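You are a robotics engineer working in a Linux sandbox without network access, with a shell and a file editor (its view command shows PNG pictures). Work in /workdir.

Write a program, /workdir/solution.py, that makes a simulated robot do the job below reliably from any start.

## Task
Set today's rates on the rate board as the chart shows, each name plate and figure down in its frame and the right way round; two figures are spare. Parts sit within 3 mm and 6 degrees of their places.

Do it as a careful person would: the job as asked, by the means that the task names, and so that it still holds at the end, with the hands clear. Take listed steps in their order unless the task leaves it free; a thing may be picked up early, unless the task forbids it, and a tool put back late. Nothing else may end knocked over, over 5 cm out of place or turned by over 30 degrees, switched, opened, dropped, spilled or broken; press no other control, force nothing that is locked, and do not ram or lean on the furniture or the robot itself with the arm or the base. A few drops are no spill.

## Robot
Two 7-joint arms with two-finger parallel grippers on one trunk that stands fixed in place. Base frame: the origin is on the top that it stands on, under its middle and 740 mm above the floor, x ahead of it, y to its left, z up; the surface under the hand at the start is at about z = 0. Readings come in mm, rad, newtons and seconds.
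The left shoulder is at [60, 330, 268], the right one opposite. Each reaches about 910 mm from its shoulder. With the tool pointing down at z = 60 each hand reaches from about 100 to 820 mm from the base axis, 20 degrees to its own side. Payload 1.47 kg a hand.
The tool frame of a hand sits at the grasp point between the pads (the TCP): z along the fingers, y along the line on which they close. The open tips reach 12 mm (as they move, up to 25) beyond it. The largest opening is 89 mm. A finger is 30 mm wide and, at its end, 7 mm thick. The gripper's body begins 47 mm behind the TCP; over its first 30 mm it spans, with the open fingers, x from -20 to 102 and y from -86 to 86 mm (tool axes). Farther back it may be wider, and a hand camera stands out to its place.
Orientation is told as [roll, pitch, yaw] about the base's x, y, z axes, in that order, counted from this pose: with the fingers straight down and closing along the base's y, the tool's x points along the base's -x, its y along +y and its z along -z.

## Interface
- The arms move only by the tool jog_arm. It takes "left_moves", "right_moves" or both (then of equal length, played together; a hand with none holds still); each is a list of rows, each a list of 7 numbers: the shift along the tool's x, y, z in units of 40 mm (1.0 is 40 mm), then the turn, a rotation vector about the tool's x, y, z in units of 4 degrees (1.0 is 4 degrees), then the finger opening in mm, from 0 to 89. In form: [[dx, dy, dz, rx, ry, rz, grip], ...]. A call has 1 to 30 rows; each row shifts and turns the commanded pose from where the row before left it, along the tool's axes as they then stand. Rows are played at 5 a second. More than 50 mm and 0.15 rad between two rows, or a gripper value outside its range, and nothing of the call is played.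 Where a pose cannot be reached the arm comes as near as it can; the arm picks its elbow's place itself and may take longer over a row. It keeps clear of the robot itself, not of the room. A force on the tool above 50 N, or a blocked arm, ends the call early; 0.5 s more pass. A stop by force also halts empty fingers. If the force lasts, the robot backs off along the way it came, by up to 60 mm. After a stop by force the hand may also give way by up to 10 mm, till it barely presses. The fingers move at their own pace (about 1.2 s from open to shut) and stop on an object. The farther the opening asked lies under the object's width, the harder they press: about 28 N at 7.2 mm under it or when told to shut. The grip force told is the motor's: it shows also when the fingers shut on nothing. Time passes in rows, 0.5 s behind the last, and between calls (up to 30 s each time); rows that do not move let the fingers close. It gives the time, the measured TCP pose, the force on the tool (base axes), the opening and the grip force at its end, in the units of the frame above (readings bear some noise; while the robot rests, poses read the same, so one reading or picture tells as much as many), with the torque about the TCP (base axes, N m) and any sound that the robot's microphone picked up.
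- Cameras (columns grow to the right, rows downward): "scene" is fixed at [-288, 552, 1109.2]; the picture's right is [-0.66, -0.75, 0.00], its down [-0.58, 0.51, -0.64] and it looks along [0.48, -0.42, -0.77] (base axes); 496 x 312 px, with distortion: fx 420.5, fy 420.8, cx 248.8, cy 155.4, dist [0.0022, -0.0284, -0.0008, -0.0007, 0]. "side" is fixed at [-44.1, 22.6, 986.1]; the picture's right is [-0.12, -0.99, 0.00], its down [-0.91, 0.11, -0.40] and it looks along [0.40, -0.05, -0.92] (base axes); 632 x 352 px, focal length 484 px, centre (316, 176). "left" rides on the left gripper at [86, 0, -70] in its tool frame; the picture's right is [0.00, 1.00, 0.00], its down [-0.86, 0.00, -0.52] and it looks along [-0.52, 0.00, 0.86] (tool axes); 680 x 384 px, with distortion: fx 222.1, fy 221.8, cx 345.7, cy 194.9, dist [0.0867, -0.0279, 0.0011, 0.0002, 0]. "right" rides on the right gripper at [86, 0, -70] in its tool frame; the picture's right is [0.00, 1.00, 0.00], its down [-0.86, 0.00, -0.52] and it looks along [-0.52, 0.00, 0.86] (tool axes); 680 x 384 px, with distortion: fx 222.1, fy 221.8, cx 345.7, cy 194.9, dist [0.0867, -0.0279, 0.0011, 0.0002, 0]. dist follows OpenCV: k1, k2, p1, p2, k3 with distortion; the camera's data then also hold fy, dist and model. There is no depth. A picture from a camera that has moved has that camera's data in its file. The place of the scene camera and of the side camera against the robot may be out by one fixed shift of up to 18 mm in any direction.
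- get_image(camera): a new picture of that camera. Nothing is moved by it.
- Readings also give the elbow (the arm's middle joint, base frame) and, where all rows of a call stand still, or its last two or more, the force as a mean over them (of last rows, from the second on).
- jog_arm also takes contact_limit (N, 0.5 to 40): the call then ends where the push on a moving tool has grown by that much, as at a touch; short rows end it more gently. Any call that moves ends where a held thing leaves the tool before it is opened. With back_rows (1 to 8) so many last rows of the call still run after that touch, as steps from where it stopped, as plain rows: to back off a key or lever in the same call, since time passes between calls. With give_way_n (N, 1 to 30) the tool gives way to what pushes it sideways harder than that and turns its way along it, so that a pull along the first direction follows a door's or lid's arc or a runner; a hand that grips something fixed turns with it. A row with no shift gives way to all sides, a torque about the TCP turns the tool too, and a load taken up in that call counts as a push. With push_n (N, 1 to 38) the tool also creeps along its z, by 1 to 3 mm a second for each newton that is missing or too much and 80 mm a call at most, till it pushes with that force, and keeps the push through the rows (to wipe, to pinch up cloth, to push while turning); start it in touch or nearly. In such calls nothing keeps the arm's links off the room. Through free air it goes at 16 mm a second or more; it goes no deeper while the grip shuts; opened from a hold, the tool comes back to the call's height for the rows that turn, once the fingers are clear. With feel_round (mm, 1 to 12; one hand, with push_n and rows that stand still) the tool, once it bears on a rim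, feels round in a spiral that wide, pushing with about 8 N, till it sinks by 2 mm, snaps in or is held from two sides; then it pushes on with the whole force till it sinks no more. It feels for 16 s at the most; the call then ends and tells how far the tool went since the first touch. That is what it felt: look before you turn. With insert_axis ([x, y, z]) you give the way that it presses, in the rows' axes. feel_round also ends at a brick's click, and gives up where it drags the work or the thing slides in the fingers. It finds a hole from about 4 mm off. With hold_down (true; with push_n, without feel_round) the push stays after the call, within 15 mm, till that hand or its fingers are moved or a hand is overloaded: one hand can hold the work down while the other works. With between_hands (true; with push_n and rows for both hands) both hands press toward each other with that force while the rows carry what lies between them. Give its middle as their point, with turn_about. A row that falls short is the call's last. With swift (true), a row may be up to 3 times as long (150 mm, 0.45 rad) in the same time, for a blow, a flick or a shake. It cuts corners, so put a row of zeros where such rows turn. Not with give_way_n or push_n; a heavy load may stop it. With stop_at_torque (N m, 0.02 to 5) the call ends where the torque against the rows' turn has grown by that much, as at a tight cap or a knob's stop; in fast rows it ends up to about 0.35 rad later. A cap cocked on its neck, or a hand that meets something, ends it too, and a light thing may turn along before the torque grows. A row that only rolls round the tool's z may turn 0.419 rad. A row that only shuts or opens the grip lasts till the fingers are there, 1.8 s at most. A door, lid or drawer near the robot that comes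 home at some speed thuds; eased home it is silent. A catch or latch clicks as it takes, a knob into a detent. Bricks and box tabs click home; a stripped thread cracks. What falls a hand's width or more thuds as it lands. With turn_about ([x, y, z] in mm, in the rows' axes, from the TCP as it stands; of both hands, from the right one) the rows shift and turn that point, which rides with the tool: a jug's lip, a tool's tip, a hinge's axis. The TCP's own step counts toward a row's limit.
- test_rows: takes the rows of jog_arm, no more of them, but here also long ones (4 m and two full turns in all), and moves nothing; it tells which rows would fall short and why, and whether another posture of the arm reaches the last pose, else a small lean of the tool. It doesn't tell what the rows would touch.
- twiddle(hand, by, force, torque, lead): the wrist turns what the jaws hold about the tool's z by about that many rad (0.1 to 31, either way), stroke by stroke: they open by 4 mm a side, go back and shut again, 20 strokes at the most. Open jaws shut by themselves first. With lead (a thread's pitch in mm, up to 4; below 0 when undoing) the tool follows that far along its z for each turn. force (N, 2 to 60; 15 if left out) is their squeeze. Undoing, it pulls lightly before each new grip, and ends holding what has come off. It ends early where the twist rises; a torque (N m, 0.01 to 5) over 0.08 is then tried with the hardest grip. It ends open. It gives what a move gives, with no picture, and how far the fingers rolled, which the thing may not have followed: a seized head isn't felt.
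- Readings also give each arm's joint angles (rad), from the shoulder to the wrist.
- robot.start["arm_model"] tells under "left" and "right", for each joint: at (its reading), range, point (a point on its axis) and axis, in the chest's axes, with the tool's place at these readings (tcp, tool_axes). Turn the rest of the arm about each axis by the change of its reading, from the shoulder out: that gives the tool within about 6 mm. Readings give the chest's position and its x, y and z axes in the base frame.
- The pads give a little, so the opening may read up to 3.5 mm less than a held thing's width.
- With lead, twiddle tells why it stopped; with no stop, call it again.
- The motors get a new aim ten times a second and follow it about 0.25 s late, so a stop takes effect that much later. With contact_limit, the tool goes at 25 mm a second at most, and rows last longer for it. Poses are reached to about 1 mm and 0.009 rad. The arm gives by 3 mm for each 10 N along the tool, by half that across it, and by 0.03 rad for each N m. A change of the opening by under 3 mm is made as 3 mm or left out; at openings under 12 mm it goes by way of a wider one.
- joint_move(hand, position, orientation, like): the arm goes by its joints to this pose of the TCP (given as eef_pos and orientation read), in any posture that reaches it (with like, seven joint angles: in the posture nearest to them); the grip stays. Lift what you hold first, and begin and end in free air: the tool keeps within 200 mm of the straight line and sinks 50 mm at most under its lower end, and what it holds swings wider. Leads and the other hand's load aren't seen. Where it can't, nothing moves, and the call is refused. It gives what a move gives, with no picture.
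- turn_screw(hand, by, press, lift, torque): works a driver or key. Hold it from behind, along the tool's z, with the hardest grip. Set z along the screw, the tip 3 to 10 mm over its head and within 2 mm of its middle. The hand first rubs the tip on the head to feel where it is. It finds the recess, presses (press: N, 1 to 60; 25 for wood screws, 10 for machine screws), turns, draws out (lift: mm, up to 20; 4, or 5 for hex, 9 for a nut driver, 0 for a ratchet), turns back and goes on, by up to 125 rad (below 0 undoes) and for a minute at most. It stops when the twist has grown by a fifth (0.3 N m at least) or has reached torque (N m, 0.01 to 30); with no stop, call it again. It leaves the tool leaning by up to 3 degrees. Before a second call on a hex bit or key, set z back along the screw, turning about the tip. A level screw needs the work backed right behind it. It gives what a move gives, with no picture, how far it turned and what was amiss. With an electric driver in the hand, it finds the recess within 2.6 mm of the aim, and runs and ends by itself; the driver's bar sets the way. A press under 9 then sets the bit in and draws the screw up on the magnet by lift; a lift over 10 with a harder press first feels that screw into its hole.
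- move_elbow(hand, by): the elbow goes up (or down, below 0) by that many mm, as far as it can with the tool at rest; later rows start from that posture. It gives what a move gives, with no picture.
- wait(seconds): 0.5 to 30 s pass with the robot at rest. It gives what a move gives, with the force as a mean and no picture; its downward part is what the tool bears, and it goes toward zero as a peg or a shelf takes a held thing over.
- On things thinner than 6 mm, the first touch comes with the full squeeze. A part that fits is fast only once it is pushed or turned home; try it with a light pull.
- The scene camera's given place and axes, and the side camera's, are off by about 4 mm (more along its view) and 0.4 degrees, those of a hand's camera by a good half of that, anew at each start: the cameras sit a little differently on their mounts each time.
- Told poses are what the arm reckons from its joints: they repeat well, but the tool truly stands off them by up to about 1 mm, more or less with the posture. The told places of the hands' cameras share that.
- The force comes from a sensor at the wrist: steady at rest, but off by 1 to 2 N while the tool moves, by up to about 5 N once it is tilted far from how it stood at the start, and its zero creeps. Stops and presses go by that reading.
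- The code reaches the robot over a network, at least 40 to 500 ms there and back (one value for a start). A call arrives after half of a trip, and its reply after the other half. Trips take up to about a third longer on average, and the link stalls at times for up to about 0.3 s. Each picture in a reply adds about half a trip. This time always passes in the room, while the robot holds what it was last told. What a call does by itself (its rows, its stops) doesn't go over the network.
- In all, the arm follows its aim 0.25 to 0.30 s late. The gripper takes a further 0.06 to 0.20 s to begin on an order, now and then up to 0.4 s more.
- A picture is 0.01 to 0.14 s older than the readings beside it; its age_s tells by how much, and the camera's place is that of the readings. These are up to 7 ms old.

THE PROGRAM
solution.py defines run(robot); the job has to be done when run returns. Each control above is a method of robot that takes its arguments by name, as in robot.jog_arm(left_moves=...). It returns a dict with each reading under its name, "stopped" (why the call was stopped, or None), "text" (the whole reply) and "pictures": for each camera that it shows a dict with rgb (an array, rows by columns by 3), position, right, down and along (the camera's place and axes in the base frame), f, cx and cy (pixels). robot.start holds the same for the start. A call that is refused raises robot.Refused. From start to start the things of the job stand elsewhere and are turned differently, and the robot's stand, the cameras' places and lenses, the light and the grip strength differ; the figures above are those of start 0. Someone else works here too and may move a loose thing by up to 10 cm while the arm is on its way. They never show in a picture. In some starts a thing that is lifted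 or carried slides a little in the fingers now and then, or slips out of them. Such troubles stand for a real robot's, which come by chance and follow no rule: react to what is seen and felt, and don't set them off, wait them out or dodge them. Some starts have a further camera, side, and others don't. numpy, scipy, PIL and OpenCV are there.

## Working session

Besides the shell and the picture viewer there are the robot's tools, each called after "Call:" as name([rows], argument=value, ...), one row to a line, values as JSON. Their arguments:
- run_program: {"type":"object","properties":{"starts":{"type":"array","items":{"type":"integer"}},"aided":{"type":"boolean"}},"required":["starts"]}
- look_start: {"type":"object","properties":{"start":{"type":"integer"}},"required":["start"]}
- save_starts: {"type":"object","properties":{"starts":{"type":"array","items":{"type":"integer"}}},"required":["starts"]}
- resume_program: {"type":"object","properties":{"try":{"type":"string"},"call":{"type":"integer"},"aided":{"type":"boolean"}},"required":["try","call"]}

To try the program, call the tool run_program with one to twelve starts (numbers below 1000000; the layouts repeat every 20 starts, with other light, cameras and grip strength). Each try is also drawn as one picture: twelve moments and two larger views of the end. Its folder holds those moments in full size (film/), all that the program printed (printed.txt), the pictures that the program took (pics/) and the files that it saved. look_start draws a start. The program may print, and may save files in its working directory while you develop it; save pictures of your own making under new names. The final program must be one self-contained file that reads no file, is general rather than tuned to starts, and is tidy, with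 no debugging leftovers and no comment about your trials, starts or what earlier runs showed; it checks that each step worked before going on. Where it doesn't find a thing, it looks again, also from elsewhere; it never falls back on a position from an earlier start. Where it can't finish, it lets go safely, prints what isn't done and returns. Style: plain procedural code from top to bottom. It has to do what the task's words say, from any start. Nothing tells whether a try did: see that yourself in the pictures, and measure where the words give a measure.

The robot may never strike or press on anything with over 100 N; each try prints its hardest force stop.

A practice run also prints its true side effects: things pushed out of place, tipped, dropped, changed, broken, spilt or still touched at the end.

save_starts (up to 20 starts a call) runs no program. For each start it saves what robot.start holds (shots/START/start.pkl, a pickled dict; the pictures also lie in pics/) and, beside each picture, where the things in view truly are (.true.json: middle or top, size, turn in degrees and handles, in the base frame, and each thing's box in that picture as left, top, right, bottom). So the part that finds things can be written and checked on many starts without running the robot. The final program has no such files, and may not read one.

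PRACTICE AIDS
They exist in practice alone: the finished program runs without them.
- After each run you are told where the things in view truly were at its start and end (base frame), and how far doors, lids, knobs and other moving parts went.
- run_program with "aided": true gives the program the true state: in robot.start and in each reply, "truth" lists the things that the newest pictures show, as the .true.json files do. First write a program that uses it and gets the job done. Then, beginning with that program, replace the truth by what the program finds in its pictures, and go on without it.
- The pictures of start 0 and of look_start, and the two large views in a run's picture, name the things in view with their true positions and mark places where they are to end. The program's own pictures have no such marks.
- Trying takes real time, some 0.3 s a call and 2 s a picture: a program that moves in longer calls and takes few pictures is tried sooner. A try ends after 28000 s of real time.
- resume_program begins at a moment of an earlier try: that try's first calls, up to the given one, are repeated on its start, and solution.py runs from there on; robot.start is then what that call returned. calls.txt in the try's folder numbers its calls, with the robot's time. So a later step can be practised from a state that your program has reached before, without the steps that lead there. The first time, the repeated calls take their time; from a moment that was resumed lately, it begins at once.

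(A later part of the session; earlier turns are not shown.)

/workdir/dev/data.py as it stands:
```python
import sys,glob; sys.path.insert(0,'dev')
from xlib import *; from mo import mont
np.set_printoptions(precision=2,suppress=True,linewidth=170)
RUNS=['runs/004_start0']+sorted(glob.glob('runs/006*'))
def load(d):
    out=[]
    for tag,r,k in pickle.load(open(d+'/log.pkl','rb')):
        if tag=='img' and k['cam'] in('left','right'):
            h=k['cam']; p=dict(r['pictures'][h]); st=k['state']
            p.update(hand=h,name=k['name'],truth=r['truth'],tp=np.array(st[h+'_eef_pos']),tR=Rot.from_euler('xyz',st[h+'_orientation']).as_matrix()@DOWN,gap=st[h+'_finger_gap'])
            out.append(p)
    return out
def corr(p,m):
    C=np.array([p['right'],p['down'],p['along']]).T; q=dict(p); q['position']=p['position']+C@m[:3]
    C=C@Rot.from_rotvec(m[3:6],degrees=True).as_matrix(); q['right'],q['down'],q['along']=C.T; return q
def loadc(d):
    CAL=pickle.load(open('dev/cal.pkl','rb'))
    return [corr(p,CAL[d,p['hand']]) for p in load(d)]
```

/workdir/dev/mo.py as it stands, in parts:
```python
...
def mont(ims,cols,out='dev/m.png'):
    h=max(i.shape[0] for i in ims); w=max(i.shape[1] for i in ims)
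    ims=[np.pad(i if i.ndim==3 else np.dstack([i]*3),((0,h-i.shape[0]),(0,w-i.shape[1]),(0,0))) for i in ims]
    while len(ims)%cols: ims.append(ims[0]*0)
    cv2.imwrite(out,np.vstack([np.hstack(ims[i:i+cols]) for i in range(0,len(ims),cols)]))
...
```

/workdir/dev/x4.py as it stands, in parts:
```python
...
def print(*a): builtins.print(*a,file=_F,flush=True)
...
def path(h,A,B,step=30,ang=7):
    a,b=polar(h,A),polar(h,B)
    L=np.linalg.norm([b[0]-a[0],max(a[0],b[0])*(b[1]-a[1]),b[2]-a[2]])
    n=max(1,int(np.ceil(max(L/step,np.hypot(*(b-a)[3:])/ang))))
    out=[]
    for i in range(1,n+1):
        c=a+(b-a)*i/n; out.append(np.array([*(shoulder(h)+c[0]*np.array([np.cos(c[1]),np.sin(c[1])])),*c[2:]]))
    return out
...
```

```bash
cd /workdir && cat dev/t5.py && cat dev/t6.py && cat dev/font.py && cat dev/p_font.py && cat dev/mo.py
```

```text
from data import *
CAL=pickle.load(open('dev/cal.pkl','rb'))
S=4; P={}
def ink(im,dark):
    g=im.astype(np.float32)@np.float32([.2,.6,.2]); k=cv2.getStructuringElement(cv2.MORPH_ELLIPSE,(33,33))
    b=cv2.morphologyEx(cv2.GaussianBlur(g,(0,0),1.5),cv2.MORPH_CLOSE if dark else cv2.MORPH_OPEN,k); return (b-g)/(b+g+10)*(1 if dark else -1)
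for d in RUNS:
    for p in loadc(d):
        x=CAL[d,p['hand']]; a=np.radians(x[8])
        things=[t for t in p['truth'] if t['name'].endswith(('tile','plate')) and t['tilt']==0 and t['centre'][2] in(9,13,25)]
        things+=[dict(name='rs',centre=[x[6]+u*np.cos(a)+16*np.sin(a),x[7]+u*np.sin(a)-16*np.cos(a),7],yaw=x[8]-90,size=[30,22]) for u in (72,14,-44,-102) if p['name']=='cal' or p['name'].startswith(('hover','done')) and 'plate' in p['name']]
        for t in things:
            c=np.array(t['centre'])+[0,0,9]; v=p['position']-c; a=np.radians(t['yaw']); w,h=t['size'][:2]
            u=np.array([np.cos(a),np.sin(a),0]); dn=np.array([np.sin(a),-np.cos(a),0])
            px=project(p,[c+i*u*(w/2+2)+j*dn*(h/2+2) for i in(-1,1) for j in(-1,1)])
            if np.linalg.norm(v)>(215 if w<60 else 290) or v[2]/np.linalg.norm(v)<0.8 or px.min()<0 or px[:,0].max()>679 or px[:,1].max()>218: continue
            P.setdefault(t['name'],[]).append(rect(p,c,u,dn,w+10,h+10,S))
OUT={}; ims=[]
for n,L in sorted(P.items()):
    dark='tile' in n; F=[ink(i,dark) for i in L]; H,W=F[0].shape; m=np.zeros((H,W),np.uint8); m[26:-26,26:-26]=1
    ref=np.mean(F,0)
    for it in range(3):
        Ws=[]
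        for f in F:
            try: cc,M=cv2.findTransformECC(ref,f,np.eye(2,3,dtype=np.float32),cv2.MOTION_EUCLIDEAN,(3,50,1e-5),m,3)
            except cv2.error: cc,M=0,np.eye(2,3,dtype=np.float32)
            Ws.append((cc,M))
        good=[i for i,(cc,M) in enumerate(Ws) if cc>=np.percentile([c for c,_ in Ws],25)]
        wp=lambda im,M:cv2.warpAffine(im,M,(W,H),flags=cv2.INTER_CUBIC|cv2.WARP_INVERSE_MAP,borderMode=cv2.BORDER_REPLICATE)
        ref=np.mean([wp(F[i],Ws[i][1]) for i in good],0)
    A=np.array([wp(L[i],Ws[i][1]) for i in good]).astype(np.float32); avg=A.mean(0)
    gx=np.abs(np.gradient(A[:,30:-30].mean(1),axis=1)).sum(2).mean(0); gy=np.abs(np.gradient(A[:,:,30:-30].mean(2),axis=1)).sum(2).mean(0)
    def pk(g):
        k=14+g[14:26].argmax(); return (k+0.5*(g[k-1]-g[k+1])/(g[k-1]-2*g[k]+g[k+1])+0.5)/S-5
    e=np.array([pk(gx),pk(gx[::-1]),pk(gy),pk(gy[::-1])])
    print(n,len(L),np.median([c for c,_ in Ws]).round(3),e)
    if n!='rs': avg=wp(avg,np.float32([[1,0,(e[0]-e[1])/2*S],[0,1,(e[2]-e[3])/2*S]]))
    OUT[n]=avg
pickle.dump(OUT,open('dev/faces.pkl','wb'))
u8=lambda a:np.clip(a,0,255).astype(np.uint8)[:,:,::-1]
rows=[np.hstack([u8(v) for n,v in OUT.items() if 'tile' in n])]; pl=[u8(v) for n,v in OUT.items() if 'plate' in n]
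rows+=[np.hstack(pl[:2]),np.hstack(pl[2:]),u8(OUT['rs'])]
mont(rows,1)
# chart plane by photo-consistency
from scipy.optimize import minimize
ch=[]
for d in RUNS[:6]:
    D=loadc(d); x=CAL[d,'left']; V=[p for p in D if p['name'] in('chart','chart2','board')]
    def pl(q,p,w=230,h=190,s=1,up=120):
        a=np.radians(q[1]); U=np.array([np.cos(a),0,np.sin(a)]); return rect(p,np.array([x[6]+q[0],x[7],0])+U*up,[0,-1,0],-U,w,h,s)
    def f(q):
        I=[pl(q,p).mean(2).ravel() for p in V]; C=np.corrcoef(I); return -C[0,1]-C[0,2]-C[1,2]
    r=minimize(f,[195,57],method='Nelder-Mead',options=dict(initial_simplex=[[195,57],[200,57],[195,60]])); print(d,r.x,r.fun)
    ch.append(pl(r.x,V[1],440,340,3,160))
pickle.dump(ch,open('dev/ch.pkl','wb')); cv2.imwrite('dev/m2.png',ch[0][:,:,::-1])
from data import *
from scipy.optimize import least_squares
CAL=pickle.load(open('dev/cal.pkl','rb')); F=pickle.load(open('dev/faces.pkl','rb'))
def layout(s):
    x,y=np.meshgrid((np.arange(330*s)+.5)/s-165,135-(np.arange(270*s)+.5)/s); L=(np.abs(x)>145).astype(np.float32); M=y<100
    for i in range(4):
        for c in (56,110): L[(np.abs(x-c)<15)&(np.abs(y-72+58*i)<17)]=1
    M&=~((x>-134)&(x<34)); M&=y>-130
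    return cv2.GaussianBlur(L,(0,0),1.2*s),M
def ink(im,dark=False):
    g=im.astype(np.float32)@np.float32([.2,.6,.2]); k=cv2.getStructuringElement(cv2.MORPH_ELLIPSE,(33,33))
    b=cv2.morphologyEx(cv2.GaussianBlur(g,(0,0),1.5),cv2.MORPH_CLOSE if dark else cv2.MORPH_OPEN,k); return (b-g)/(b+g+10)*(1 if dark else -1)
for d in RUNS[:6]:
    D=loadc(d); x=CAL[d,'left']; V=[p for p in D if p['name'] in('chart','chart2','board')]
    def pl(q,p,w=330,h=270,s=1,o=(0,0)):
        a=np.radians(q[1]); Z=Rot.from_euler('z',q[5],degrees=True).as_matrix(); U=Z@np.array([np.cos(a),0,np.sin(a)]); X=Z@np.array([0,-1.,0])
        return rect(p,np.array([x[6]+q[0],x[7]+q[4],0])+U*q[2]+q[3]*(o[0]*X+o[1]*U),X*q[3],-U*q[3],w,h,s)
    L,M=layout(1); q=np.array([195,62,130,.95,0,0.])
    for sg in (5,2,.5):
        Ms=[M&(cv2.erode(pl(q,p).max(2),np.ones((15,15)))>(28 if i else 0)) for i,p in enumerate(V)]
        def f(q):
            o=[]
            for p,m in zip(V,Ms):
                I=cv2.GaussianBlur(pl(q,p)[:,:,0].astype(np.float32),(0,0),sg)[m]; T=cv2.GaussianBlur(L,(0,0),sg)[m]; o.append(((I-I.mean())/I.std()-(T-T.mean())/T.std())[::3])
            return np.concatenate(o)
        st=np.array([.5,.2,.5,.003,.5,.2])
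        q=least_squares(f,q,jac=lambda q:np.array([(f(q+e)-f(q-e))/2/e.max() for e in np.diag(st)]).T,x_scale=st,max_nfev=15,loss='soft_l1',f_scale=.5).x
    print(d,np.round(q,3).tolist())
    out=[]
    for i,n in enumerate(['roasted gram','ratlami sev','aloo sev','gathiya']):
        c=ink(pl(q,V[0],130,44,4,(-68,72-58*i))); m=np.zeros(c.shape,np.uint8); m[30:-30,30:-30]=1
        cc,A=cv2.findTransformECC(ink(F[n+' plate']),c,np.eye(2,3,dtype=np.float32),cv2.MOTION_AFFINE,(3,50,1e-5),m,5)
        out.append('%.2f sx %.3f sy %.3f %s'%(cc,A[0,0],A[1,1],(A@[259.5,87.5,1]-[259.5,87.5])/4))
    print('   ',' | '.join(out))
from data import *
from scipy import ndimage as ndi
F=pickle.load(open(sys.argv[1],'rb')); S=4; RAMP=" .:-=+*#%@"
def cover(n):
    im=F[n].astype(np.float32); dark='tile' in n
    g=im[:,:,1] if dark else im@np.float32([.2,.6,.2]); k=cv2.getStructuringElement(cv2.MORPH_ELLIPSE,(57,57))
    H,W=g.shape; m=np.zeros_like(g); e=25; m[e:-e,e:-e]=1
    g=cv2.copyMakeBorder(g[e:-e,e:-e],e,e,e,e,cv2.BORDER_REPLICATE)
    b=cv2.morphologyEx(g,cv2.MORPH_CLOSE if dark else cv2.MORPH_OPEN,k); c=np.abs(g-b)*m
    c=c+1.0*(c-cv2.GaussianBlur(c,(0,0),3))
    if dark: top=np.percentile(c,93)
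    else: top=np.maximum(ndi.gaussian_filter1d(ndi.maximum_filter1d(c.max(0),60),12),0.7*c.max())[None]*0.92
    return np.clip((c/top-0.5)*4+0.5,0,1).astype(np.float32)
def turn(c,a,dx=0,dy=0):
    H,W=c.shape; M=cv2.getRotationMatrix2D(((W-1)/2,(H-1)/2),a,1); M[:,2]+=[dx,dy]; return cv2.warpAffine(c,M,(W,H))
def txt(c,x0,x1,y0,y1):
    H,W=c.shape; s=cv2.resize(c,(W//S,H//S),interpolation=cv2.INTER_AREA); h,w=s.shape
    s=s[h//2-y1:h//2-y0,w//2+x0:w//2+x1]
    return [''.join(RAMP[int(round(v*9))] for v in r) for r in s]
def ext(p):
    i=np.nonzero(p>.5)[0]; a,b=i[0],i[-1]; return a-(p[a]-.5)/(p[a]-p[a-1]), b+(p[b]-.5)/(p[b]-p[b+1])
D=[]
for n in 'zero one two three four five six seven eight'.split():
    c=cover(f'figure {n} tile'); H,W=c.shape
    u=c.copy(); u[:132]=0; M=cv2.moments(u); a=np.degrees(.5*np.arctan2(2*M['mu11'],M['mu20']-M['mu02'])); c=turn(c,a)
    u=c.copy(); u[:132]=0; M=cv2.moments(u); cx,cy=M['m10']/M['m00']-(W-1)/2,M['m01']/M['m00']-(H-1)/2
    c=turn(c,0,-cx,13.25*S-cy); g=c.copy(); g[132:]=0
    print(n,np.round([a,cx/S,cy/S,np.sqrt(12*M['mu20']/M['m00'])/S,M['m00']/S/S/18],2),(np.array(ext(g.max(0)))-(W-1)/2)/S,(np.array(ext(g.max(1)))-(H-1)/2)/S)
    D.append(txt(c,-7,7,-10,15))
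out=['FIGURE_PRINT = """']
for grp in (D[:5],D[5:]): out+=['|'+'|'.join(r)+'|' for r in zip(*grp)]+['']
out[-1]='"""'; out+=['WORD_PRINT = {']
for n,t in [('roasted gram plate','Roasted Gram'),('ratlami sev plate','Ratlami Sev'),('aloo sev plate','Aloo Sev'),('gathiya plate','Gathiya'),('rs','Rs')]:
    c=cover(n); H,W=c.shape; A=np.arange(-1.5,1.5,.05)
    a=0 if n=='rs' else A[ndi.gaussian_filter1d([np.sum(np.diff(ndi.gaussian_filter1d(turn(c,a).sum(1),1.5))**2) for a in A],3).argmax()]; c=turn(c,a)
    ex=np.array(ext(c.max(0)))-(W-1)/2; ey=np.array(ext(c.max(1)))-(H-1)/2; print(n,round(a,2),ex/S,ey/S)
    if n!='rs': c=turn(c,0,-ex.mean()*float(sys.argv[2]),-ey.mean()*float(sys.argv[3]))
    ex=np.array(ext(c.max(0)))-(W-1)/2; ey=np.array(ext(c.max(1)))-(H-1)/2
    w=int(np.ceil(np.abs(ex).max()/S-.1)); h=int(np.ceil(np.abs(ey).max()/S-.1))
    out+=[f'    "{t}": """']+['|'+r+'|' for r in txt(c,-w,w,-h,h)]+['""",']
out+=['}']
open('dev/p_font.py','w').write('\n'.join(out)+'\n')
FIGURE_PRINT = """
|    :=++=:    |      -###=   |   .=***+-.   |   .=*#*+-    |    :#*****#. |
|  :#@@@@@@*.  |     :@@@@+   |  -%@@@@@@%:  |  +@@@@@@@#.  |    +@@@@@@@: |
| .%@@@@@@@@#  |    =@@@@@+   | :@@@@@@@@@@: | +@@@@@@@@@#  |    #@@@@@@@: |
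| *@@@@@@@@@@= |  =@@@@@@@+   | *@@@@@@@@@@# |.@@@@@@@@@@@- |   .@@@@@@@@: |
|.%@@@@#%@@@@# |  *@@@@@@@+   | %@@@@%#@@@@@.|-@@@@@+#@@@@* |   =@@@@@@@@: |
|:@@@@# .%@@@%.|  *@@@@@@@+   |.@@@@%  #@@@@-|=@@@@+ .@@@@# |   *@@@%@@@@: |
|-@@@@+  #@@@@.|  +%-*@@@@+   |:@@@@*  +@@@@=|+@@@@=  @@@@# |   %@@#+@@@@: |
|-@@@@+  #@@@@.|     =@@@@+   |-@@@@*  +@@@@-|.----.  @@@@# |  :@@@==@@@@: |
|-@@@@+  #@@@@:|     =@@@@+   |-@@@@*  *@@@@-|      .*@@@@* |  +@@@:=@@@@: |
|-@@@@+  #@@@@:|     =@@@@+   |:%##%+  %@@@@.|     =@@@@@@- |  #@@% =@@@@: |
|-@@@@*  #@@@@.|     =@@@@+   |       :@@@@# |     +@@@@@+  | .@@@# =@@@@: |
|-@@@@*  %@@@@.|     =@@@@+   |       *@@@@= |     =@@@@@:  | -@@@+ =@@@@: |
|-@@@@*  #@@@@.|     =@@@@+   |      -@@@@%  |     +@@@@@@. | +@@@- +@@@@: |
|-@@@@*  #@@@@.|     =@@@@+   |     .%@@@@-  |     .-%@@@@+ | %@@@. +@@@@: |
|=@@@@+  #@@@@.|     =@@@@+   |     #@@@@+   |       -@@@@# |.@@@%  +@@@@: |
|=@@@@+  #@@@@.|     =@@@@+   |    +@@@@#    |-*++*.  @@@@% |=@@@+  =@@@@: |
|-@@@@+  #@@@@.|     =@@@@+   |   =@@@@%.    |*@@@@:  @@@@% |#@@@*::#@@@@+.|
|-@@@@+  *@@@@:|     =@@@@+   |  :@@@@@:     |+@@@@.  @@@@% |%@@@@@@@@@@@@+|
|-@@@@+  #@@@@:|     =@@@@+   |  #@@@@-      |+@@@@:  @@@@# |%@@@@@@@@@@@@+|
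|:@@@@# .%@@@@.|     =@@@@+   | -@@@@%       |+@@@@= :@@@@* |%@@@@@@@@@@@@+|
|.%@@@@#%@@@@# |     =@@@@+   | #@@@@@#%%%%%:|-@@@@@#%@@@@= |*#*****%@@@@%-|
| *@@@@@@@@@@= |     =@@@@+   |.@@@@@@@@@@@@:| @@@@@@@@@@@. |       +@@@@: |
| .%@@@@@@@@#  |     =@@@@+   |:@@@@@@@@@@@@:| =@@@@@@@@@=  |       +@@@@: |
|  :#@@@@@@*.  |     +@@@@*   |:@@@@@@@@@@@@:|  =@@@@@@@=   |       +@@@@- |
|    :=++=.    |     :++++-   |.++++++++++++.|   .-++=-.    |       -++++. |

| **********#- |    .-=++=.   |.*#**####**#+ |    :=++=:    |
|.%@@@@@@@@@@+ |   =%@@@@@@+  |:@@@@@@@@@@@% |  -%@@@@@@#:  |
| %@@@@@@@@@@= |  =@@@@@@@@@+ |:@@@@@@@@@@@% | :@@@@@@@@@%. |
| %@@@@@@@@@@+ |  %@@@@@@@@@@.|:@@@@@@@@@@@% | #@@@@@@@@@@+ |
| %@@@%+++++*: | :@@@@#=#@@@@:|.++++++%@@@@# |.@@@@@#%@@@@% |
| %@@@=        | +@@@@: :@@@@:|       *@@@@+ |:@@@@# .%@@@%.|
| %@@@=  .     | *@@@%. .@@@@-|      .%@@@@: |:@@@@+  #@@@@.|
| %@@@#*%@%=   | #@@@%.  =+++.|      =@@@@#  |:@@@@+  #@@@%.|
| %@@@@@@@@@*  | #@@@%        |      #@@@@=  |.@@@@%..%@@@% |
| %@@@@@@@@@@: | #@@@#  ...   |     :@@@@%.  | #@@@@%@@@@@+ |
| %@@@@#%@@@@* | #@@@@+*@@@*. |     *@@@@+   | .%@@@@@@@@#. |
| %@@@* .@@@@% | #@@@@@@@@@@# |    .%@@@@:   | .#@@@@@@@@*  |
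| *###-  #@@@@.| #@@@@@@@@@@%.|    -@@@@#    | *@@@@@@@@@@+ |
|        #@@@@.| #@@@@%*@@@@@:|    #@@@@=    |.@@@@%-=@@@@% |
|        #@@@@.| #@@@@- -@@@@=|   .@@@@@.    |:@@@@*  #@@@@.|
|:++++:  #@@@@.| #@@@@. .@@@@+|   =@@@@#     |:@@@@+  *@@@@.|
|+@@@@=  #@@@@.| #@@@@. :@@@@+|   *@@@@=     |:@@@@+  *@@@@.|
|=@@@@=  #@@@@.| #@@@@. :@@@@+|   %@@@@:     |:@@@@+  *@@@@.|
|=@@@@=  #@@@%.| #@@@@. :@@@@-|  :@@@@%.     |:@@@@+  *@@@%.|
|=@@@@* .%@@@% | *@@@@= =@@@%.|  =@@@@#      |.@@@@%..%@@@% |
|-@@@@@#%@@@@* | -@@@@@#@@@@# |  +@@@@*      | %@@@@%%@@@@* |
|.%@@@@@@@@@@- | .%@@@@@@@@@= |  #@@@@+      | =@@@@@@@@@@- |
| =@@@@@@@@@*  |  =@@@@@@@@#  |  %@@@@-      | .%@@@@@@@@*  |
|  -%@@@@@@*.  |   =%@@@@@#.  | .@@@@@-      |  .#@@@@@@*.  |
|    -=++=:    |     :===:    |  +++++.      |    :=++=:    |
"""
WORD_PRINT = {
    "Roasted Gram": """
| .:::::.                                                 -#-         .::.                                 |
|.%@@@@@@#:                             :-                #@*       =%@@@@#:                               |
|.@@@###@@%.                           .%%                *@*      +@@%**%@@:                              |
|.@@=   -@@-  -#%%*:   -#%%*.  .*%%#= .#@@#. .+%%*.   +%#+%@*     :@@+   .#%: .#+=#- :#%%*.  +*=+%#:.*%*.  |
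|.@@-   .@@- +@@#%@@: -@@#%@#  %@#+%@=:%@@%. %@#*@%  +@@%%@@+     =@%.        -@@@#:.@@*#@#  %@@%@@@%%@@+  |
|.@@*-:-#@%..@@= .%@* :+: :@@..@@. .-. -@%. =@#  +@= %@= .@@+     +@#    ...  -@@-  .+- .@@. %@* -@@= +@%  |
|.@@@@@@@%: -@@.  +@%  :=+#@@. %@%*=.  -@%  *@%++%@*.@@.  *@+     *@#   #@@@# :@%    .==*@@. %@= .@@. :@%  |
|.@@%+#@@+  =@@   =@% +@@%@@@. :#@@@@- -@%  *@@%#%#-:@@.  *@+     +@%   =*%@% :@%   =@@%%@@. %@- .@@. :@%  |
|.@@-  +@%. -@@.  +@#.@@+ :@@.   .-#@% -@%  *@*     .@@:  #@+     -@@-    :@% :@%   #@+ .@@. %@- .@@. :@%  |
|.@@=  .%@* .%@*:-@@=.@@+:*@@-.*+. -@% -@@: -@%. -+. %@*.-@@+      #@@=::-#@# :@%   %@+.+@@: %@= .@@. -@%  |
|.@@=   =@@- -@@@@@#  #@@@@@@%=%@%%@@= :@@@: #@@%@%. =@@@@@@*      .#@@@@@@#. -@%   +@@@@@@%=@@= .@@: -@%  |
| ==     -+.  :+*+-   .+*=.:+= .=**+:   -*+.  =**=.   =*+--=.        -+**=:   .+-    =*+..++.-=.  --   =-  |
""",
    "Ratlami Sev": """
| .::::--:                     :%#:                            =%#.         .---:                        |
|:%@@@@@@@%=              :-   +@@=                            +@@.       :#@@@@@%=                      |
|=@@@@@@@@@@=            .%@-  +@@=                             -:       .%@@%#%@@@-                     |
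|=@@%:..:#@@%   .=**=.  .#@@%: +@@=   :+++-    :-..-=:  .==.    -:       =@@*  .+%@-    .::.    -:     -.|
|=@@*    .@@@. -%@@@@%. =@@@@# +@@=  +@@@@@*  :@@%%@@@#+@@@@:  +@%.      +@@+    ..   .+%@@@*  -@@.   *@%|
|=@@*    :@@@. #@@*#@@* .%@@%: +@@= .@@%*%@@- :@@@%%@@@@#%@@#  #@@:      -@@@+:.      *@%--%@+ :@@=  .@@#|
|=@@@+==+%@@*  :*- .@@@  +@@=  +@@=  -=. =@@* :@@@:.%@@# :@@%  #@@:       *@@@@%#+.  .@@+  =@@. %@%  -@@=|
|=@@@@@@@@@*.   :--+@@@. =@@-  +@@=   :--#@@# :@@#  +@@=  #@@. *@@:        -#@@@@@%. -@@%==%@@- *@@  +@@.|
|=@@@%%@@@%    *@@@@@@@. =@@-  +@@= .#@@@@@@# :@@*  =@@-  #@@. *@@:          .-+%@@* =@@@@@@@@- -@@: %@* |
|=@@#..-@@@:  =@@%:=@@@. =@@-  +@@- #@@*:#@@# :@@*  =@@-  #@@. *@@:       :.    .%@% -@@#-----  .%@*-@@- |
|=@@*   +@@#  #@@= .@@@. =@@=  +@@- %@@. =@@# :@@*  +@@-  #@@. #@@-      *@%:    #@% :@@+        +@@@@%. |
|=@@*   .%@@= *@@#-*@@@= =@@%. +@@= %@@+-%@@@.-@@*  +@@=  #@@. #@@-      *@@@+-=*@@* .%@%:.=#=   :@@@@*  |
|=@@*    -@@%.-@@@@@@@@%.:@@@%.+@@- +@@@@@@@@#=@@*  =@@-  *@@. #@@:      .#@@@@@@@%.  -@@@%@@=    %@@@:  |
|.+*:     =#+  -#%#-.+#*  =#%* .**. .+%%*::*%+.+#:  .**.  :*=  -#+        .=*#%%*=.    :*##*-     :**=   |
""",
    "Aloo Sev": """
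|                    .:.                                                                                   |
|       :--:        -%@%.                                           .:---:.                                |
|      =@@@@+       =@@@-                                         =%@@@@@@%+.                              |
|      #@@@@%       -@@@:                                        *@@@@@@@@@@#.                             |
|     .@@@@@@-      -@@@:                                       =@@@%+-=+@@@@+                             |
|     +@@@@@@*      -@@@:     .-+*+-.        .=+*+-.            #@@@.    -@@@*     .:-=-.    .::.      .:: |
|     %@@+-@@%.     -@@@:   .*@@@@@@%=     .*@@@@@@%=           %@@%      :-:.    -%@@@@@*.  #@@%.    -@@@=|
|    :@@@. @@@-     -@@@:  .#@@@@@@@@@*   .#@@@@@@@@@+          #@@@+.           =@@@@%@@@#  +@@@-    *@@@:|
|    *@@%  #@@#     -@@@:  =@@@#:.:%@@@-  +@@@#:.:%@@@:         =@@@@%*=:.      .@@@*. :%@@= .@@@+    %@@# |
|    %@@+  =@@@.    -@@@:  %@@%.   :@@@*  %@@%.   :@@@*          *@@@@@@@%#-    +@@@.   -@@#  #@@%   -@@@= |
|   -@@@.  .@@@=    -@@@: :@@@*     %@@% :@@@*     %@@%           =#@@@@@@@@#.  #@@@-:::+@@@. =@@@.  +@@%. |
|   #@@@-:::%@@#    =@@@: -@@@+     #@@% :@@@+     #@@@.            :=*#@@@@@#  %@@@@@@@@@@@- .@@@=  %@@*  |
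|  .%@@@@@@@@@@@:   =@@@: -@@@+     #@@@ :@@@+     #@@@.                .+@@@@: #@@@@@@@@@@@:  #@@* :@@@-  |
|  =@@@@@@@@@@@@+   =@@@. -@@@+     %@@% :@@@+     %@@@          ..       =@@@- #@@@-:::....   -@@% -@@%   |
|  #@@@*****#@@@%   =@@@: .@@@#    .%@@# .@@@#    .@@@%        -%%%-      -@@@- *@@%           .@@@+#@@+   |
| :@@@+      =@@@:  =@@@:  *@@@-   +@@@=  #@@@:   +@@@=        -@@@%-.   :#@@@: -@@@-   -#*-    *@@@@@@:   |
| +@@@:      .@@@+  =@@@:  :@@@@*=*@@@#.  :@@@@+=*@@@%.         #@@@@%##%@@@@#   %@@%=-+@@@*    -@@@@@#    |
|.%@@%        #@@%. =@@@:   -%@@@@@@@#.    -%@@@@@@@%:          .#@@@@@@@@@@#.   :%@@@@@@@#.    .%@@@@=    |
|.*%%=        -%%%. :#%%.    :+%@@@#=.      :*%@@@#+.             -*%@@@@%*-      .+%%@@%=.      =%%%#.    |
|                     .         ...            .:.                   .::.            ...          ...      |
""",
    "Gathiya": """
|                                          .--.           .--.                             |
|      .-+++=:.                            *@@%           #@@%                             |
|    :#@@@@@@@%=                    .=-    #@@%           *@@%                             |
|   =@@@@@@@@@@@#.                  +@@.   #@@%           .--.                             |
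|  -@@@@#+-=*%@@@*                  %@%    #@@#                                            |
| .%@@@=     :%@@%.    .=*##+-    -*@@@*=  *@@# :*##+.    :==.  ==-      -*+.   -*###*-    |
| -@@@*       .+=.    :%@@@@@@*  .@@@@@@@- *@@@*@@@@@%:   #@@# .@@@=    :@@@=  *@@@@@@@+   |
| *@@@:              .%@@%+*@@@+  #@@@@@%: *@@@@@%@@@@*   *@@#  #@@#    =@@@. =@@@*=#@@@:  |
| #@@%               -@@%:  +@@%   +@@@.   *@@@#. :%@@%   *@@#  -@@@:   #@@*  *@@*   #@@*  |
| %@@#     :=====-.   .:.   -@@@.  -@@%    *@@@:   +@@@.  *@@#  .%@@=  .@@@-   ..    *@@%  |
| %@@#     #@@@@@@#    .:===#@@@.  =@@%    #@@%    =@@@.  *@@#   +@@*  -@@%     :=++*@@@%  |
| #@@%     #@@@@@@#   +%@@@@@@@@.  =@@@.   #@@%    =@@@.  *@@%   :@@%. *@@+   :#@@@@@@@@%  |
| +@@@.    .-:-%@@*  +@@@#+=#@@@.  =@@@.   #@@%    =@@@.  *@@%    #@@- %@@:  .%@@%+==%@@%  |
| -@@@+        *@@* .%@@*   -@@@.  =@@@    #@@%    =@@@.  *@@%    -@@#=@@#   =@@@-   *@@%  |
|  %@@@-      .#@@* .@@@=   *@@@.  =@@@    #@@%    -@@@.  *@@%     %@@@@@=   +@@@.  .%@@#  |
|  -@@@@+:..:+%@@@+ .@@@*. =@@@@-  =@@@-   #@@%    -@@@.  *@@%     +@@@@@.   =@@@= :#@@@%. |
|   +@@@@@@@@@@@@*.  #@@@%%@@@@@%= -@@@@%: #@@%    =@@@.  *@@%     .@@@@*    .@@@@%@@@@@@%-|
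|    -#@@@@@@@@*-    :%@@@@#:+@@@%  #@@@@+ *@@%    =@@@.  *@@%      *@@@-     =@@@@@+.*@@@*|
|      :=+**+-.       .=**=.  -++:  .=++=. .==:     -=:   .==:      +@@%       .===:   -=-.|
|                                                                  .%@@=                   |
|                                                                :-#@@%.                   |
|                                                               -@@@@@=                    |
|                                                               =@@@%=                     |
|                                                                :--.                      |
""",
    "Rs": """
| *%%%%%%%*-             |
| %@@@@@@@@@*            |
| #@@====+%@@-           |
| #@@     -@@+  .*%@@#=  |
| #@@     :@@+  %@%##@@* |
| #@%     *@@- -@@.  =@% |
| #@@%%%%@@@#  -@@+.     |
| #@@@@@@@@=   .%@@@%*-  |
| #@@---#@@:    .+%@@@@# |
| #@%   :@@#       .-#@@-|
| #@@    +@@+  :+-   .@@-|
| %@@     %@@: =@@+--*@@.|
| #@%     -@@#  +@@@@@%- |
| .:.      .::   .-=-:   |
""",
}
import sys,cv2,numpy as np
def mont(ims,cols,out='dev/m.png'):
    h=max(i.shape[0] for i in ims); w=max(i.shape[1] for i in ims)
    ims=[np.pad(i if i.ndim==3 else np.dstack([i]*3),((0,h-i.shape[0]),(0,w-i.shape[1]),(0,0))) for i in ims]
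    while len(ims)%cols: ims.append(ims[0]*0)
    cv2.imwrite(out,np.vstack([np.hstack(ims[i:i+cols]) for i in range(0,len(ims),cols)]))
if __name__=='__main__':
    ims=[]
    for f in sys.argv[2:]:
        im=cv2.imread(f); cv2.putText(im,f.split('/')[-1][:-4],(5,im.shape[0]-8),0,0.6,(0,0,255),2); ims.append(im)
    mont(ims,int(sys.argv[1]))
```

View /workdir/start0/pics/000_side.png

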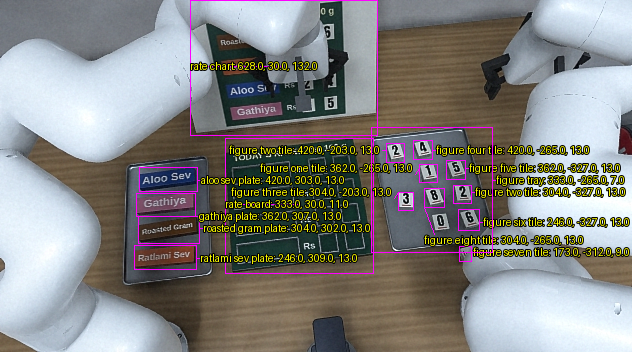

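```bash
cd /workdir && cat dev/summ.txt | head -120; python3 - <<'E'
import sys; sys.path.insert(0,'dev')
from data import *
D=load(RUNS[2])
print([(i,p['hand'][0],p['name']) for i,p in enumerate(D)][:30])
print(D[0].keys())
mont([p['rgb'][:,:,::-1] for p in D[:17] if p['name'] in ('chart','board','survey')]+[D[3]['rgb'][:,:,::-1]],3)
E
```

```text
== 0 [462.5, 1.6, 255.2] [0.0, 0.0, 0.0] [384.0, -365.8, 297.8] [0.002, 0.0, -0.004] [-0.0, -0.0, 268.1] [('scene', (312, 496), 420.5, [-288.0, 552.0, 1109.2]), ('right', (384, 680), 222.1, [298.2, -366.5, 368.0]), ('left', (384, 680), 222.1, [376.5, 2.0, 326.0]), ('side', (352, 632), 483.6, [-44.1, 22.6, 986.1])]
   aloo sev plate [420.0, 303.0, 13.0] [120.0, 34.0, 18.0] -89.0 0 [4.0, 22.0] 
   figure eight tile [304.0, -265.0, 13.0] [30.0, 34.0, 18.0] -85.0 0 [4.0, 22.0] 
   figure five tile [362.0, -327.0, 13.0] [30.0, 34.0, 18.0] -84.0 0 [4.0, 22.0] 
   figure four tile [420.0, -265.0, 13.0] [30.0, 34.0, 18.0] -83.0 0 [4.0, 22.0] 
   figure one tile [362.0, -265.0, 13.0] [30.0, 34.0, 18.0] -88.0 0 [4.0, 22.0] 
   figure seven tile [173.0, -312.0, 9.0] [30.0, 34.0, 18.0] -172.0 0 [0.0, 18.0] 
   figure six tile [246.0, -327.0, 13.0] [30.0, 34.0, 18.0] -83.0 0 [4.0, 22.0] 
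   figure three tile [304.0, -203.0, 13.0] [30.0, 34.0, 18.0] -99.0 0 [4.0, 22.0] 
   figure tray [333.0, -265.0, 7.0] [220.0, 270.0, 13.0] -90.0 0 [0.0, 13.0] 
   figure two tile [304.0, -327.0, 13.0] [30.0, 34.0, 18.0] -94.0 0 [4.0, 22.0] 
   figure two tile [420.0, -203.0, 13.0] [30.0, 34.0, 18.0] -85.0 0 [4.0, 22.0] 
   gathiya plate [362.0, 307.0, 13.0] [120.0, 34.0, 18.0] -91.0 0 [4.0, 22.0] 
   rate board [333.0, 30.0, 11.0] [290.0, 270.0, 22.0] -90.0 0 [0.0, 22.0] 
   rate chart [628.0, 30.0, 132.0] [420.0, 201.0, 265.0] -90.0 0 [0.0, 265.0] 
   ratlami sev plate [246.0, 309.0, 13.0] [120.0, 34.0, 18.0] -92.0 0 [4.0, 22.0] 
   roasted gram plate [304.0, 302.0, 13.0] [120.0, 34.0, 18.0] -88.0 0 [4.0, 22.0] 
== 1 [375.6, 110.1, 298.5] [0.0, -0.002, 0.0] [389.2, -250.0, 351.1] [0.002, -0.002, -0.001] [0.1, -0.3, 267.9] [('scene', (312, 496), 381.8, [-94.3, -471.6, 832.9]), ('right', (384, 680), 222.1, [303.3, -249.0, 420.7]), ('left', (384, 680), 222.1, [290.3, 109.6, 369.0]), ('side', (352, 632), 483.6, [539.0, -766.0, 360.3])]
   aloo sev plate [420.0, 353.0, 13.0] [120.0, 34.0, 18.0] -89.0 0 [4.0, 22.0] 
   figure eight tile [304.0, -215.0, 13.0] [30.0, 34.0, 18.0] -85.0 0 [4.0, 22.0] 
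   figure five tile [362.0, -277.0, 13.0] [30.0, 34.0, 18.0] -84.0 0 [4.0, 22.0] 
   figure four tile [420.0, -215.0, 13.0] [30.0, 34.0, 18.0] -83.0 0 [4.0, 22.0] 
   figure one tile [362.0, -215.0, 13.0] [30.0, 34.0, 18.0] -88.0 0 [4.0, 22.0] 
   figure seven tile [246.0, -153.0, 13.0] [30.0, 34.0, 18.0] -95.0 0 [4.0, 22.0] 
   figure six tile [177.0, -295.0, 9.0] [30.0, 34.0, 18.0] 12.0 0 [0.0, 18.0] 
   figure three tile [304.0, -153.0, 13.0] [30.0, 34.0, 18.0] -99.0 0 [4.0, 22.0] 
   figure tray [333.0, -215.0, 7.0] [220.0, 270.0, 13.0] -90.0 0 [0.0, 13.0] 
   figure two tile [285.0, -271.0, 13.0] [30.0, 34.0, 18.0] 43.0 0 [4.0, 22.0] 
   figure two tile [420.0, -153.0, 13.0] [30.0, 34.0, 18.0] -85.0 0 [4.0, 22.0] 
   gathiya plate [362.0, 357.0, 13.0] [120.0, 34.0, 18.0] -91.0 0 [4.0, 22.0] 
   rate board [333.0, 80.0, 11.0] [290.0, 270.0, 22.0] -90.0 0 [0.0, 22.0] 
   rate chart [628.0, 80.0, 132.0] [420.0, 201.0, 265.0] -90.0 0 [0.0, 265.0] 
   ratlami sev plate [246.0, 359.0, 13.0] [120.0, 34.0, 18.0] -92.0 0 [4.0, 22.0] 
   roasted gram plate [304.0, 352.0, 13.0] [120.0, 34.0, 18.0] -88.0 0 [4.0, 22.0] 
== 2 [462.7, -6.1, 337.8] [0.0, 0.0, 0.0] [447.8, -458.3, 257.7] [-0.002, 0.0, 0.002] [-0.0, 0.2, 268.0] [('scene', (312, 496), 420.5, [-19.8, -702.1, 784.7]), ('right', (384, 680), 222.1, [362.7, -458.7, 327.7]), ('left', (384, 680), 222.1, [376.2, -6.1, 408.8]), ('side', (352, 632), 483.6, [292.8, -1277.3, 447.7])]
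   aloo sev plate [363.0, 339.0, 13.0] [120.0, 34.0, 18.0] -87.0 0 [4.0, 22.0] 
   figure eight tile [254.0, -265.0, 13.0] [30.0, 34.0, 18.0] -85.0 0 [4.0, 22.0] 
   figure five tile [312.0, -327.0, 13.0] [30.0, 34.0, 18.0] -84.0 0 [4.0, 22.0] 
   figure four tile [370.0, -265.0, 13.0] [30.0, 34.0, 18.0] -83.0 0 [4.0, 22.0] 
   figure one tile [312.0, -265.0, 13.0] [30.0, 34.0, 18.0] -88.0 0 [4.0, 22.0] 
   figure seven tile [196.0, -203.0, 13.0] [30.0, 34.0, 18.0] -95.0 0 [4.0, 22.0] 
   figure six tile [189.0, -350.0, 13.0] [30.0, 34.0, 18.0] -82.0 0 [4.0, 22.0] 
   figure three tile [254.0, -203.0, 13.0] [30.0, 34.0, 18.0] -99.0 0 [4.0, 22.0] 
   figure tray [283.0, -265.0, 7.0] [220.0, 270.0, 13.0] -90.0 0 [0.0, 13.0] 
   figure two tile [254.0, -327.0, 13.0] [30.0, 34.0, 18.0] -94.0 0 [4.0, 22.0] 
   figure two tile [370.0, -203.0, 13.0] [30.0, 34.0, 18.0] -85.0 0 [4.0, 22.0] 
   gathiya plate [305.0, 341.0, 13.0] [120.0, 34.0, 18.0] -89.0 0 [4.0, 22.0] 
   rate board [283.0, 30.0, 11.0] [290.0, 270.0, 22.0] -90.0 0 [0.0, 22.0] 
   rate chart [578.0, 30.0, 132.0] [420.0, 201.0, 265.0] -90.0 0 [0.0, 265.0] 
   ratlami sev plate [189.0, 340.0, 13.0] [120.0, 34.0, 18.0] -90.0 0 [4.0, 22.0] 
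   roasted gram plate [247.0, 334.0, 13.0] [120.0, 34.0, 18.0] -86.0 0 [4.0, 22.0] 
== 3 [462.7, -11.0, 258.6] [0.0, 0.0, 0.0] [461.0, -444.7, 263.4] [0.0, 0.0, 0.002] [0.0, -0.1, 268.0] [('scene', (312, 496), 411.0, [223.0, -810.4, 676.7]), ('right', (384, 680), 222.1, [375.7, -445.9, 333.3]), ('left', (384, 680), 222.1, [376.4, -10.9, 329.3]), ('side', (352, 632), 483.6, [14.7, 20.4, 1078.2])]
   aloo sev plate [370.0, 303.0, 13.0] [120.0, 34.0, 18.0] -89.0 0 [4.0, 22.0] 
   figure eight tile [254.0, -265.0, 13.0] [30.0, 34.0, 18.0] -85.0 0 [4.0, 22.0] 
   figure five tile [312.0, -327.0, 13.0] [30.0, 34.0, 18.0] -84.0 0 [4.0, 22.0] 
   figure four tile [370.0, -265.0, 13.0] [30.0, 34.0, 18.0] -83.0 0 [4.0, 22.0] 
   figure one tile [312.0, -265.0, 13.0] [30.0, 34.0, 18.0] -88.0 0 [4.0, 22.0] 
   figure seven tile [196.0, -203.0, 13.0] [30.0, 34.0, 18.0] -95.0 0 [4.0, 22.0] 
   figure six tile [196.0, -327.0, 13.0] [30.0, 34.0, 18.0] -83.0 0 [4.0, 22.0] 
   figure three tile [254.0, -203.0, 13.0] [30.0, 34.0, 18.0] -99.0 0 [4.0, 22.0] 
   figure tray [283.0, -265.0, 7.0] [220.0, 270.0, 13.0] -90.0 0 [0.0, 13.0] 
   figure two tile [254.0, -327.0, 13.0] [30.0, 34.0, 18.0] -94.0 0 [4.0, 22.0] 
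   figure two tile [370.0, -203.0, 13.0] [30.0, 34.0, 18.0] -85.0 0 [4.0, 22.0] 
   gathiya plate [312.0, 307.0, 13.0] [120.0, 34.0, 18.0] -91.0 0 [4.0, 22.0] 
   rate board [283.0, 30.0, 11.0] [290.0, 270.0, 22.0] -90.0 0 [0.0, 22.0] 
   rate chart [578.0, 30.0, 132.0] [420.0, 201.0, 265.0] -90.0 0 [0.0, 265.0] 
   ratlami sev plate [196.0, 309.0, 13.0] [120.0, 34.0, 18.0] -92.0 0 [4.0, 22.0] 
   roasted gram plate [254.0, 302.0, 13.0] [120.0, 34.0, 18.0] -88.0 0 [4.0, 22.0] 
== 4 [423.1, 187.4, 254.5] [0.0, 0.0, 0.002] [368.3, -130.4, 316.4] [-0.002, -0.002, 0.002] [-0.0, -0.2, 268.1] [('scene', (312, 496), 373.5, [433.4, 676.8, 784.2]), ('right', (384, 680), 222.1, [282.1, -129.8, 386.4]), ('left', (384, 680), 222.1, [338.1, 186.9, 325.4]), ('side', (352, 632), 276.5, [37.6, -94.3, 1012.0])]
   aloo sev plate [370.0, 403.0, 13.0] [120.0, 34.0, 18.0] -89.0 0 [4.0, 22.0] 
   figure eight tile [254.0, -165.0, 13.0] [30.0, 34.0, 18.0] -85.0 0 [4.0, 22.0] 
   figure five tile [312.0, -227.0, 13.0] [30.0, 34.0, 18.0] -84.0 0 [4.0, 22.0] 
   figure four tile [370.0, -165.0, 13.0] [30.0, 34.0, 18.0] -83.0 0 [4.0, 22.0] 
   figure one tile [312.0, -165.0, 13.0] [30.0, 34.0, 18.0] -88.0 0 [4.0, 22.0] 
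   figure seven tile [196.0, -103.0, 13.0] [30.0, 34.0, 18.0] -95.0 0 [4.0, 22.0] 
   figure six tile [123.0, -193.0, 9.0] [30.0, 34.0, 18.0] -160.0 0 [0.0, 18.0] 
   figure three tile [254.0, -103.0, 13.0] [30.0, 34.0, 18.0] -99.0 0 [4.0, 22.0] 
   figure tray [283.0, -165.0, 7.0] [220.0, 270.0, 13.0] -90.0 0 [0.0, 13.0] 
   figure two tile [119.0, -132.0, 9.0] [30.0, 34.0, 18.0] 108.0 0 [0.0, 18.0] 
   figure two tile [370.0, -103.0, 13.0] [30.0, 34.0, 18.0] -85.0 0 [4.0, 22.0] 
   gathiya plate [312.0, 407.0, 13.0] [120.0, 34.0, 18.0] -91.0 0 [4.0, 22.0] 
   rate board [283.0, 130.0, 11.0] [290.0, 270.0, 22.0] -90.0 0 [0.0, 22.0] 
   rate chart [578.0, 130.0, 132.0] [420.0, 201.0, 265.0] -90.0 0 [0.0, 265.0] 
   ratlami sev plate [196.0, 409.0, 13.0] [120.0, 34.0, 18.0] -92.0 0 [4.0, 22.0] 
   roasted gram plate [254.0, 402.0, 13.0] [120.0, 34.0, 18.0] -88.0 0 [4.0, 22.0] 
== 5 [378.8, 99.1, 304.7] [0.0, 0.0, 0.002] [380.1, -264.4, 350.5] [0.0, -0.001, 0.0] [0.1, 0.0, 268.0] [('scene', (312, 496), 313.6, [-139.7, -357.0, 859.6]), ('right', (384, 680), 222.1, [295.2, -264.3, 420.4]), ('left', (384, 680), 222.1, [292.7, 98.7, 375.3]), ('side', (352, 632), 483.6, [-18.6, -1116.2, 435.1])]
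   aloo sev plate [420.0, 353.0, 13.0] [120.0, 34.0, 18.0] -89.0 0 [4.0, 22.0] 
   figure eight tile [310.0, -231.0, 13.0] [30.0, 34.0, 18.0] -83.0 0 [4.0, 22.0] 
   figure five tile [370.0, -292.0, 13.0] [30.0, 34.0, 18.0] -83.0 0 [4.0, 22.0] 
   figure four tile [426.0, -228.0, 13.0] [30.0, 34.0, 18.0] -82.0 0 [4.0, 22.0] 
   figure one tile [368.0, -230.0, 13.0] [30.0, 34.0, 18.0] -86.0 0 [4.0, 22.0] 
   figure seven tile [251.0, -171.0, 13.0] [30.0, 34.0, 18.0] -93.0 0 [4.0, 22.0] 
   figure six tile [169.0, -194.0, 9.0] [30.0, 34.0, 18.0] -100.0 0 [0.0, 18.0] 
   figure three tile [308.0, -169.0, 13.0] [30.0, 34.0, 18.0] -97.0 0 [4.0, 22.0] 
   figure tray [339.0, -231.0, 7.0] [220.0, 270.0, 13.0] -88.0 0 [0.0, 13.0] 
   figure two tile [285.0, -297.0, 13.0] [30.0, 34.0, 18.0] -115.0 0 [4.0, 22.0] 
   figure two tile [424.0, -166.0, 13.0] [30.0, 34.0, 18.0] -83.0 0 [4.0, 22.0] 
   gathiya plate [362.0, 357.0, 13.0] [120.0, 34.0, 18.0] -91.0 0 [4.0, 22.0] 
   rate board [333.0, 80.0, 11.0] [290.0, 270.0, 22.0] -90.0 0 [0.0, 22.0] 
   rate chart [628.0, 80.0, 132.0] [420.0, 201.0, 265.0] -90.0 0 [0.0, 265.0] 
   ratlami sev plate [246.0, 359.0, 13.0] [120.0, 34.0, 18.0] -92.0 0 [4.0, 22.0] 
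   roasted gram plate [304.0, 352.0, 13.0] [120.0, 34.0, 18.0] -88.0 0 [4.0, 22.0] 
== 6 [381.6, 87.1, 312.7] [0.0, 0.0, 0.0] [375.4, -270.7, 332.6] [0.0, 0.0, 0.0] [-0.1, -0.0, 268.1] [('scene', (312, 496), 311.6, [67.4, -434.8, 885.8]), ('right', (384, 680), 222.1, [290.6, -271.3, 402.5]), ('left', (384, 680), 222.1, [295.2, 87.0, 383.4]), ('side', (352, 632), 425.2, [523.0, -692.7, 512.5])]
   aloo sev plate [420.0, 353.0, 13.0] [120.0, 34.0, 18.0] -89.0 0 [4.0, 22.0] 
   figure eight tile [304.0, -215.0, 13.0] [30.0, 34.0, 18.0] -85.0 0 [4.0, 22.0] 
   figure five tile [362.0, -277.0, 13.0] [30.0, 34.0, 18.0] -84.0 0 [4.0, 22.0] 
   figure four tile [420.0, -215.0, 13.0] [30.0, 34.0, 18.0] -83.0 0 [4.0, 22.0] 
   figure one tile [362.0, -215.0, 13.0] [30.0, 34.0, 18.0] -88.0 0 [4.0, 22.0] 
   figure seven tile [246.0, -153.0, 13.0] [30.0, 34.0, 18.0] -95.0 0 [4.0, 22.0] 
   figure six tile [223.0, -299.0, 13.0] [30.0, 34.0, 18.0] -102.0 0 [4.0, 22.0] 
   figure three tile [304.0, -153.0, 13.0] [30.0, 34.0, 18.0] -99.0 0 [4.0, 22.0] 
   figure tray [333.0, -215.0, 7.0] [220.0, 270.0, 13.0] -90.0 0 [0.0, 13.0] 
   figure two tile [169.0, -225.0, 9.0] [30.0, 34.0, 18.0] 134.0 0 [0.0, 18.0] 
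   figure two tile [420.0, -153.0, 13.0] [30.0, 34.0, 18.0] -85.0 0 [4.0, 22.0] 
   gathiya plate [362.0, 357.0, 13.0] [120.0, 34.0, 18.0] -91.0 0 [4.0, 22.0] 
   rate board [333.0, 80.0, 11.0] [290.0, 270.0, 22.0] -90.0 0 [0.0, 22.0] 
   rate chart [628.0, 80.0, 132.0] [420.0, 201.0, 265.0] -90.0 0 [0.0, 265.0] 
   ratlami sev plate [246.0, 359.0, 13.0] [120.0, 34.0, 18.0] -92.0 0 [4.0, 22.0] 
   roasted gram plate [304.0, 352.0, 13.0] [120.0, 34.0, 18.0] -88.0 0 [4.0, 22.0] 
== 7 [385.6, 69.4, 291.6] [0.0, 0.0, 0.002] [472.6, -303.8, 243.9] [0.002, -0.001, 0.002] [0.1, -0.2, 268.0] [('scene', (312, 496), 283.0, [-108.2, -415.2, 865.2]), ('right', (384, 680), 222.1, [387.1, -303.0, 313.7]), ('left', (384, 680), 222.1, [300.3, 68.4, 362.3]), ('side', (352, 632), 472.0, [289.9, -814.2, 345.4])]
[(0, 'l', 'chart'), (1, 'l', 'chart2'), (2, 'l', 'board'), (3, 'l', 'cal'), (4, 'l', 'cal'), (5, 'l', 'cal'), (6, 'l', 'cal'), (7, 'l', 'survey'), (8, 'l', 'survey'), (9, 'l', 'survey'), (10, 'r', 'cal'), (11, 'r', 'cal'), (12, 'r', 'cal'), (13, 'r', 'cal'), (14, 'r', 'survey'), (15, 'r', 'survey'), (16, 'r', 'survey'), (17, 'l', 'park'), (18, 'l', 'look:roasted gram plate'), (19, 'l', 'pre:roasted gram plate'), (20, 'l', 'lift:roasted gram plate'), (21, 'l', 'hover:roasted gram plate'), (22, 'l', 'done:roasted gram plate'), (23, 'l', 'park'), (24, 'l', 'look:ratlami sev plate'), (25, 'l', 'pre:ratlami sev plate'), (26, 'l', 'lift:ratlami sev plate'), (27, 'l', 'hover:ratlami sev plate'), (28, 'l', 'done:ratlami sev plate'), (29, 'l', 'park')]
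dict_keys(['position', 'right', 'down', 'along', 'f', 'cx', 'cy', 'fy', 'dist', 'model', 'age_s', 'rgb', 'hand', 'name', 'truth', 'tp', 'tR', 'gap'])
```

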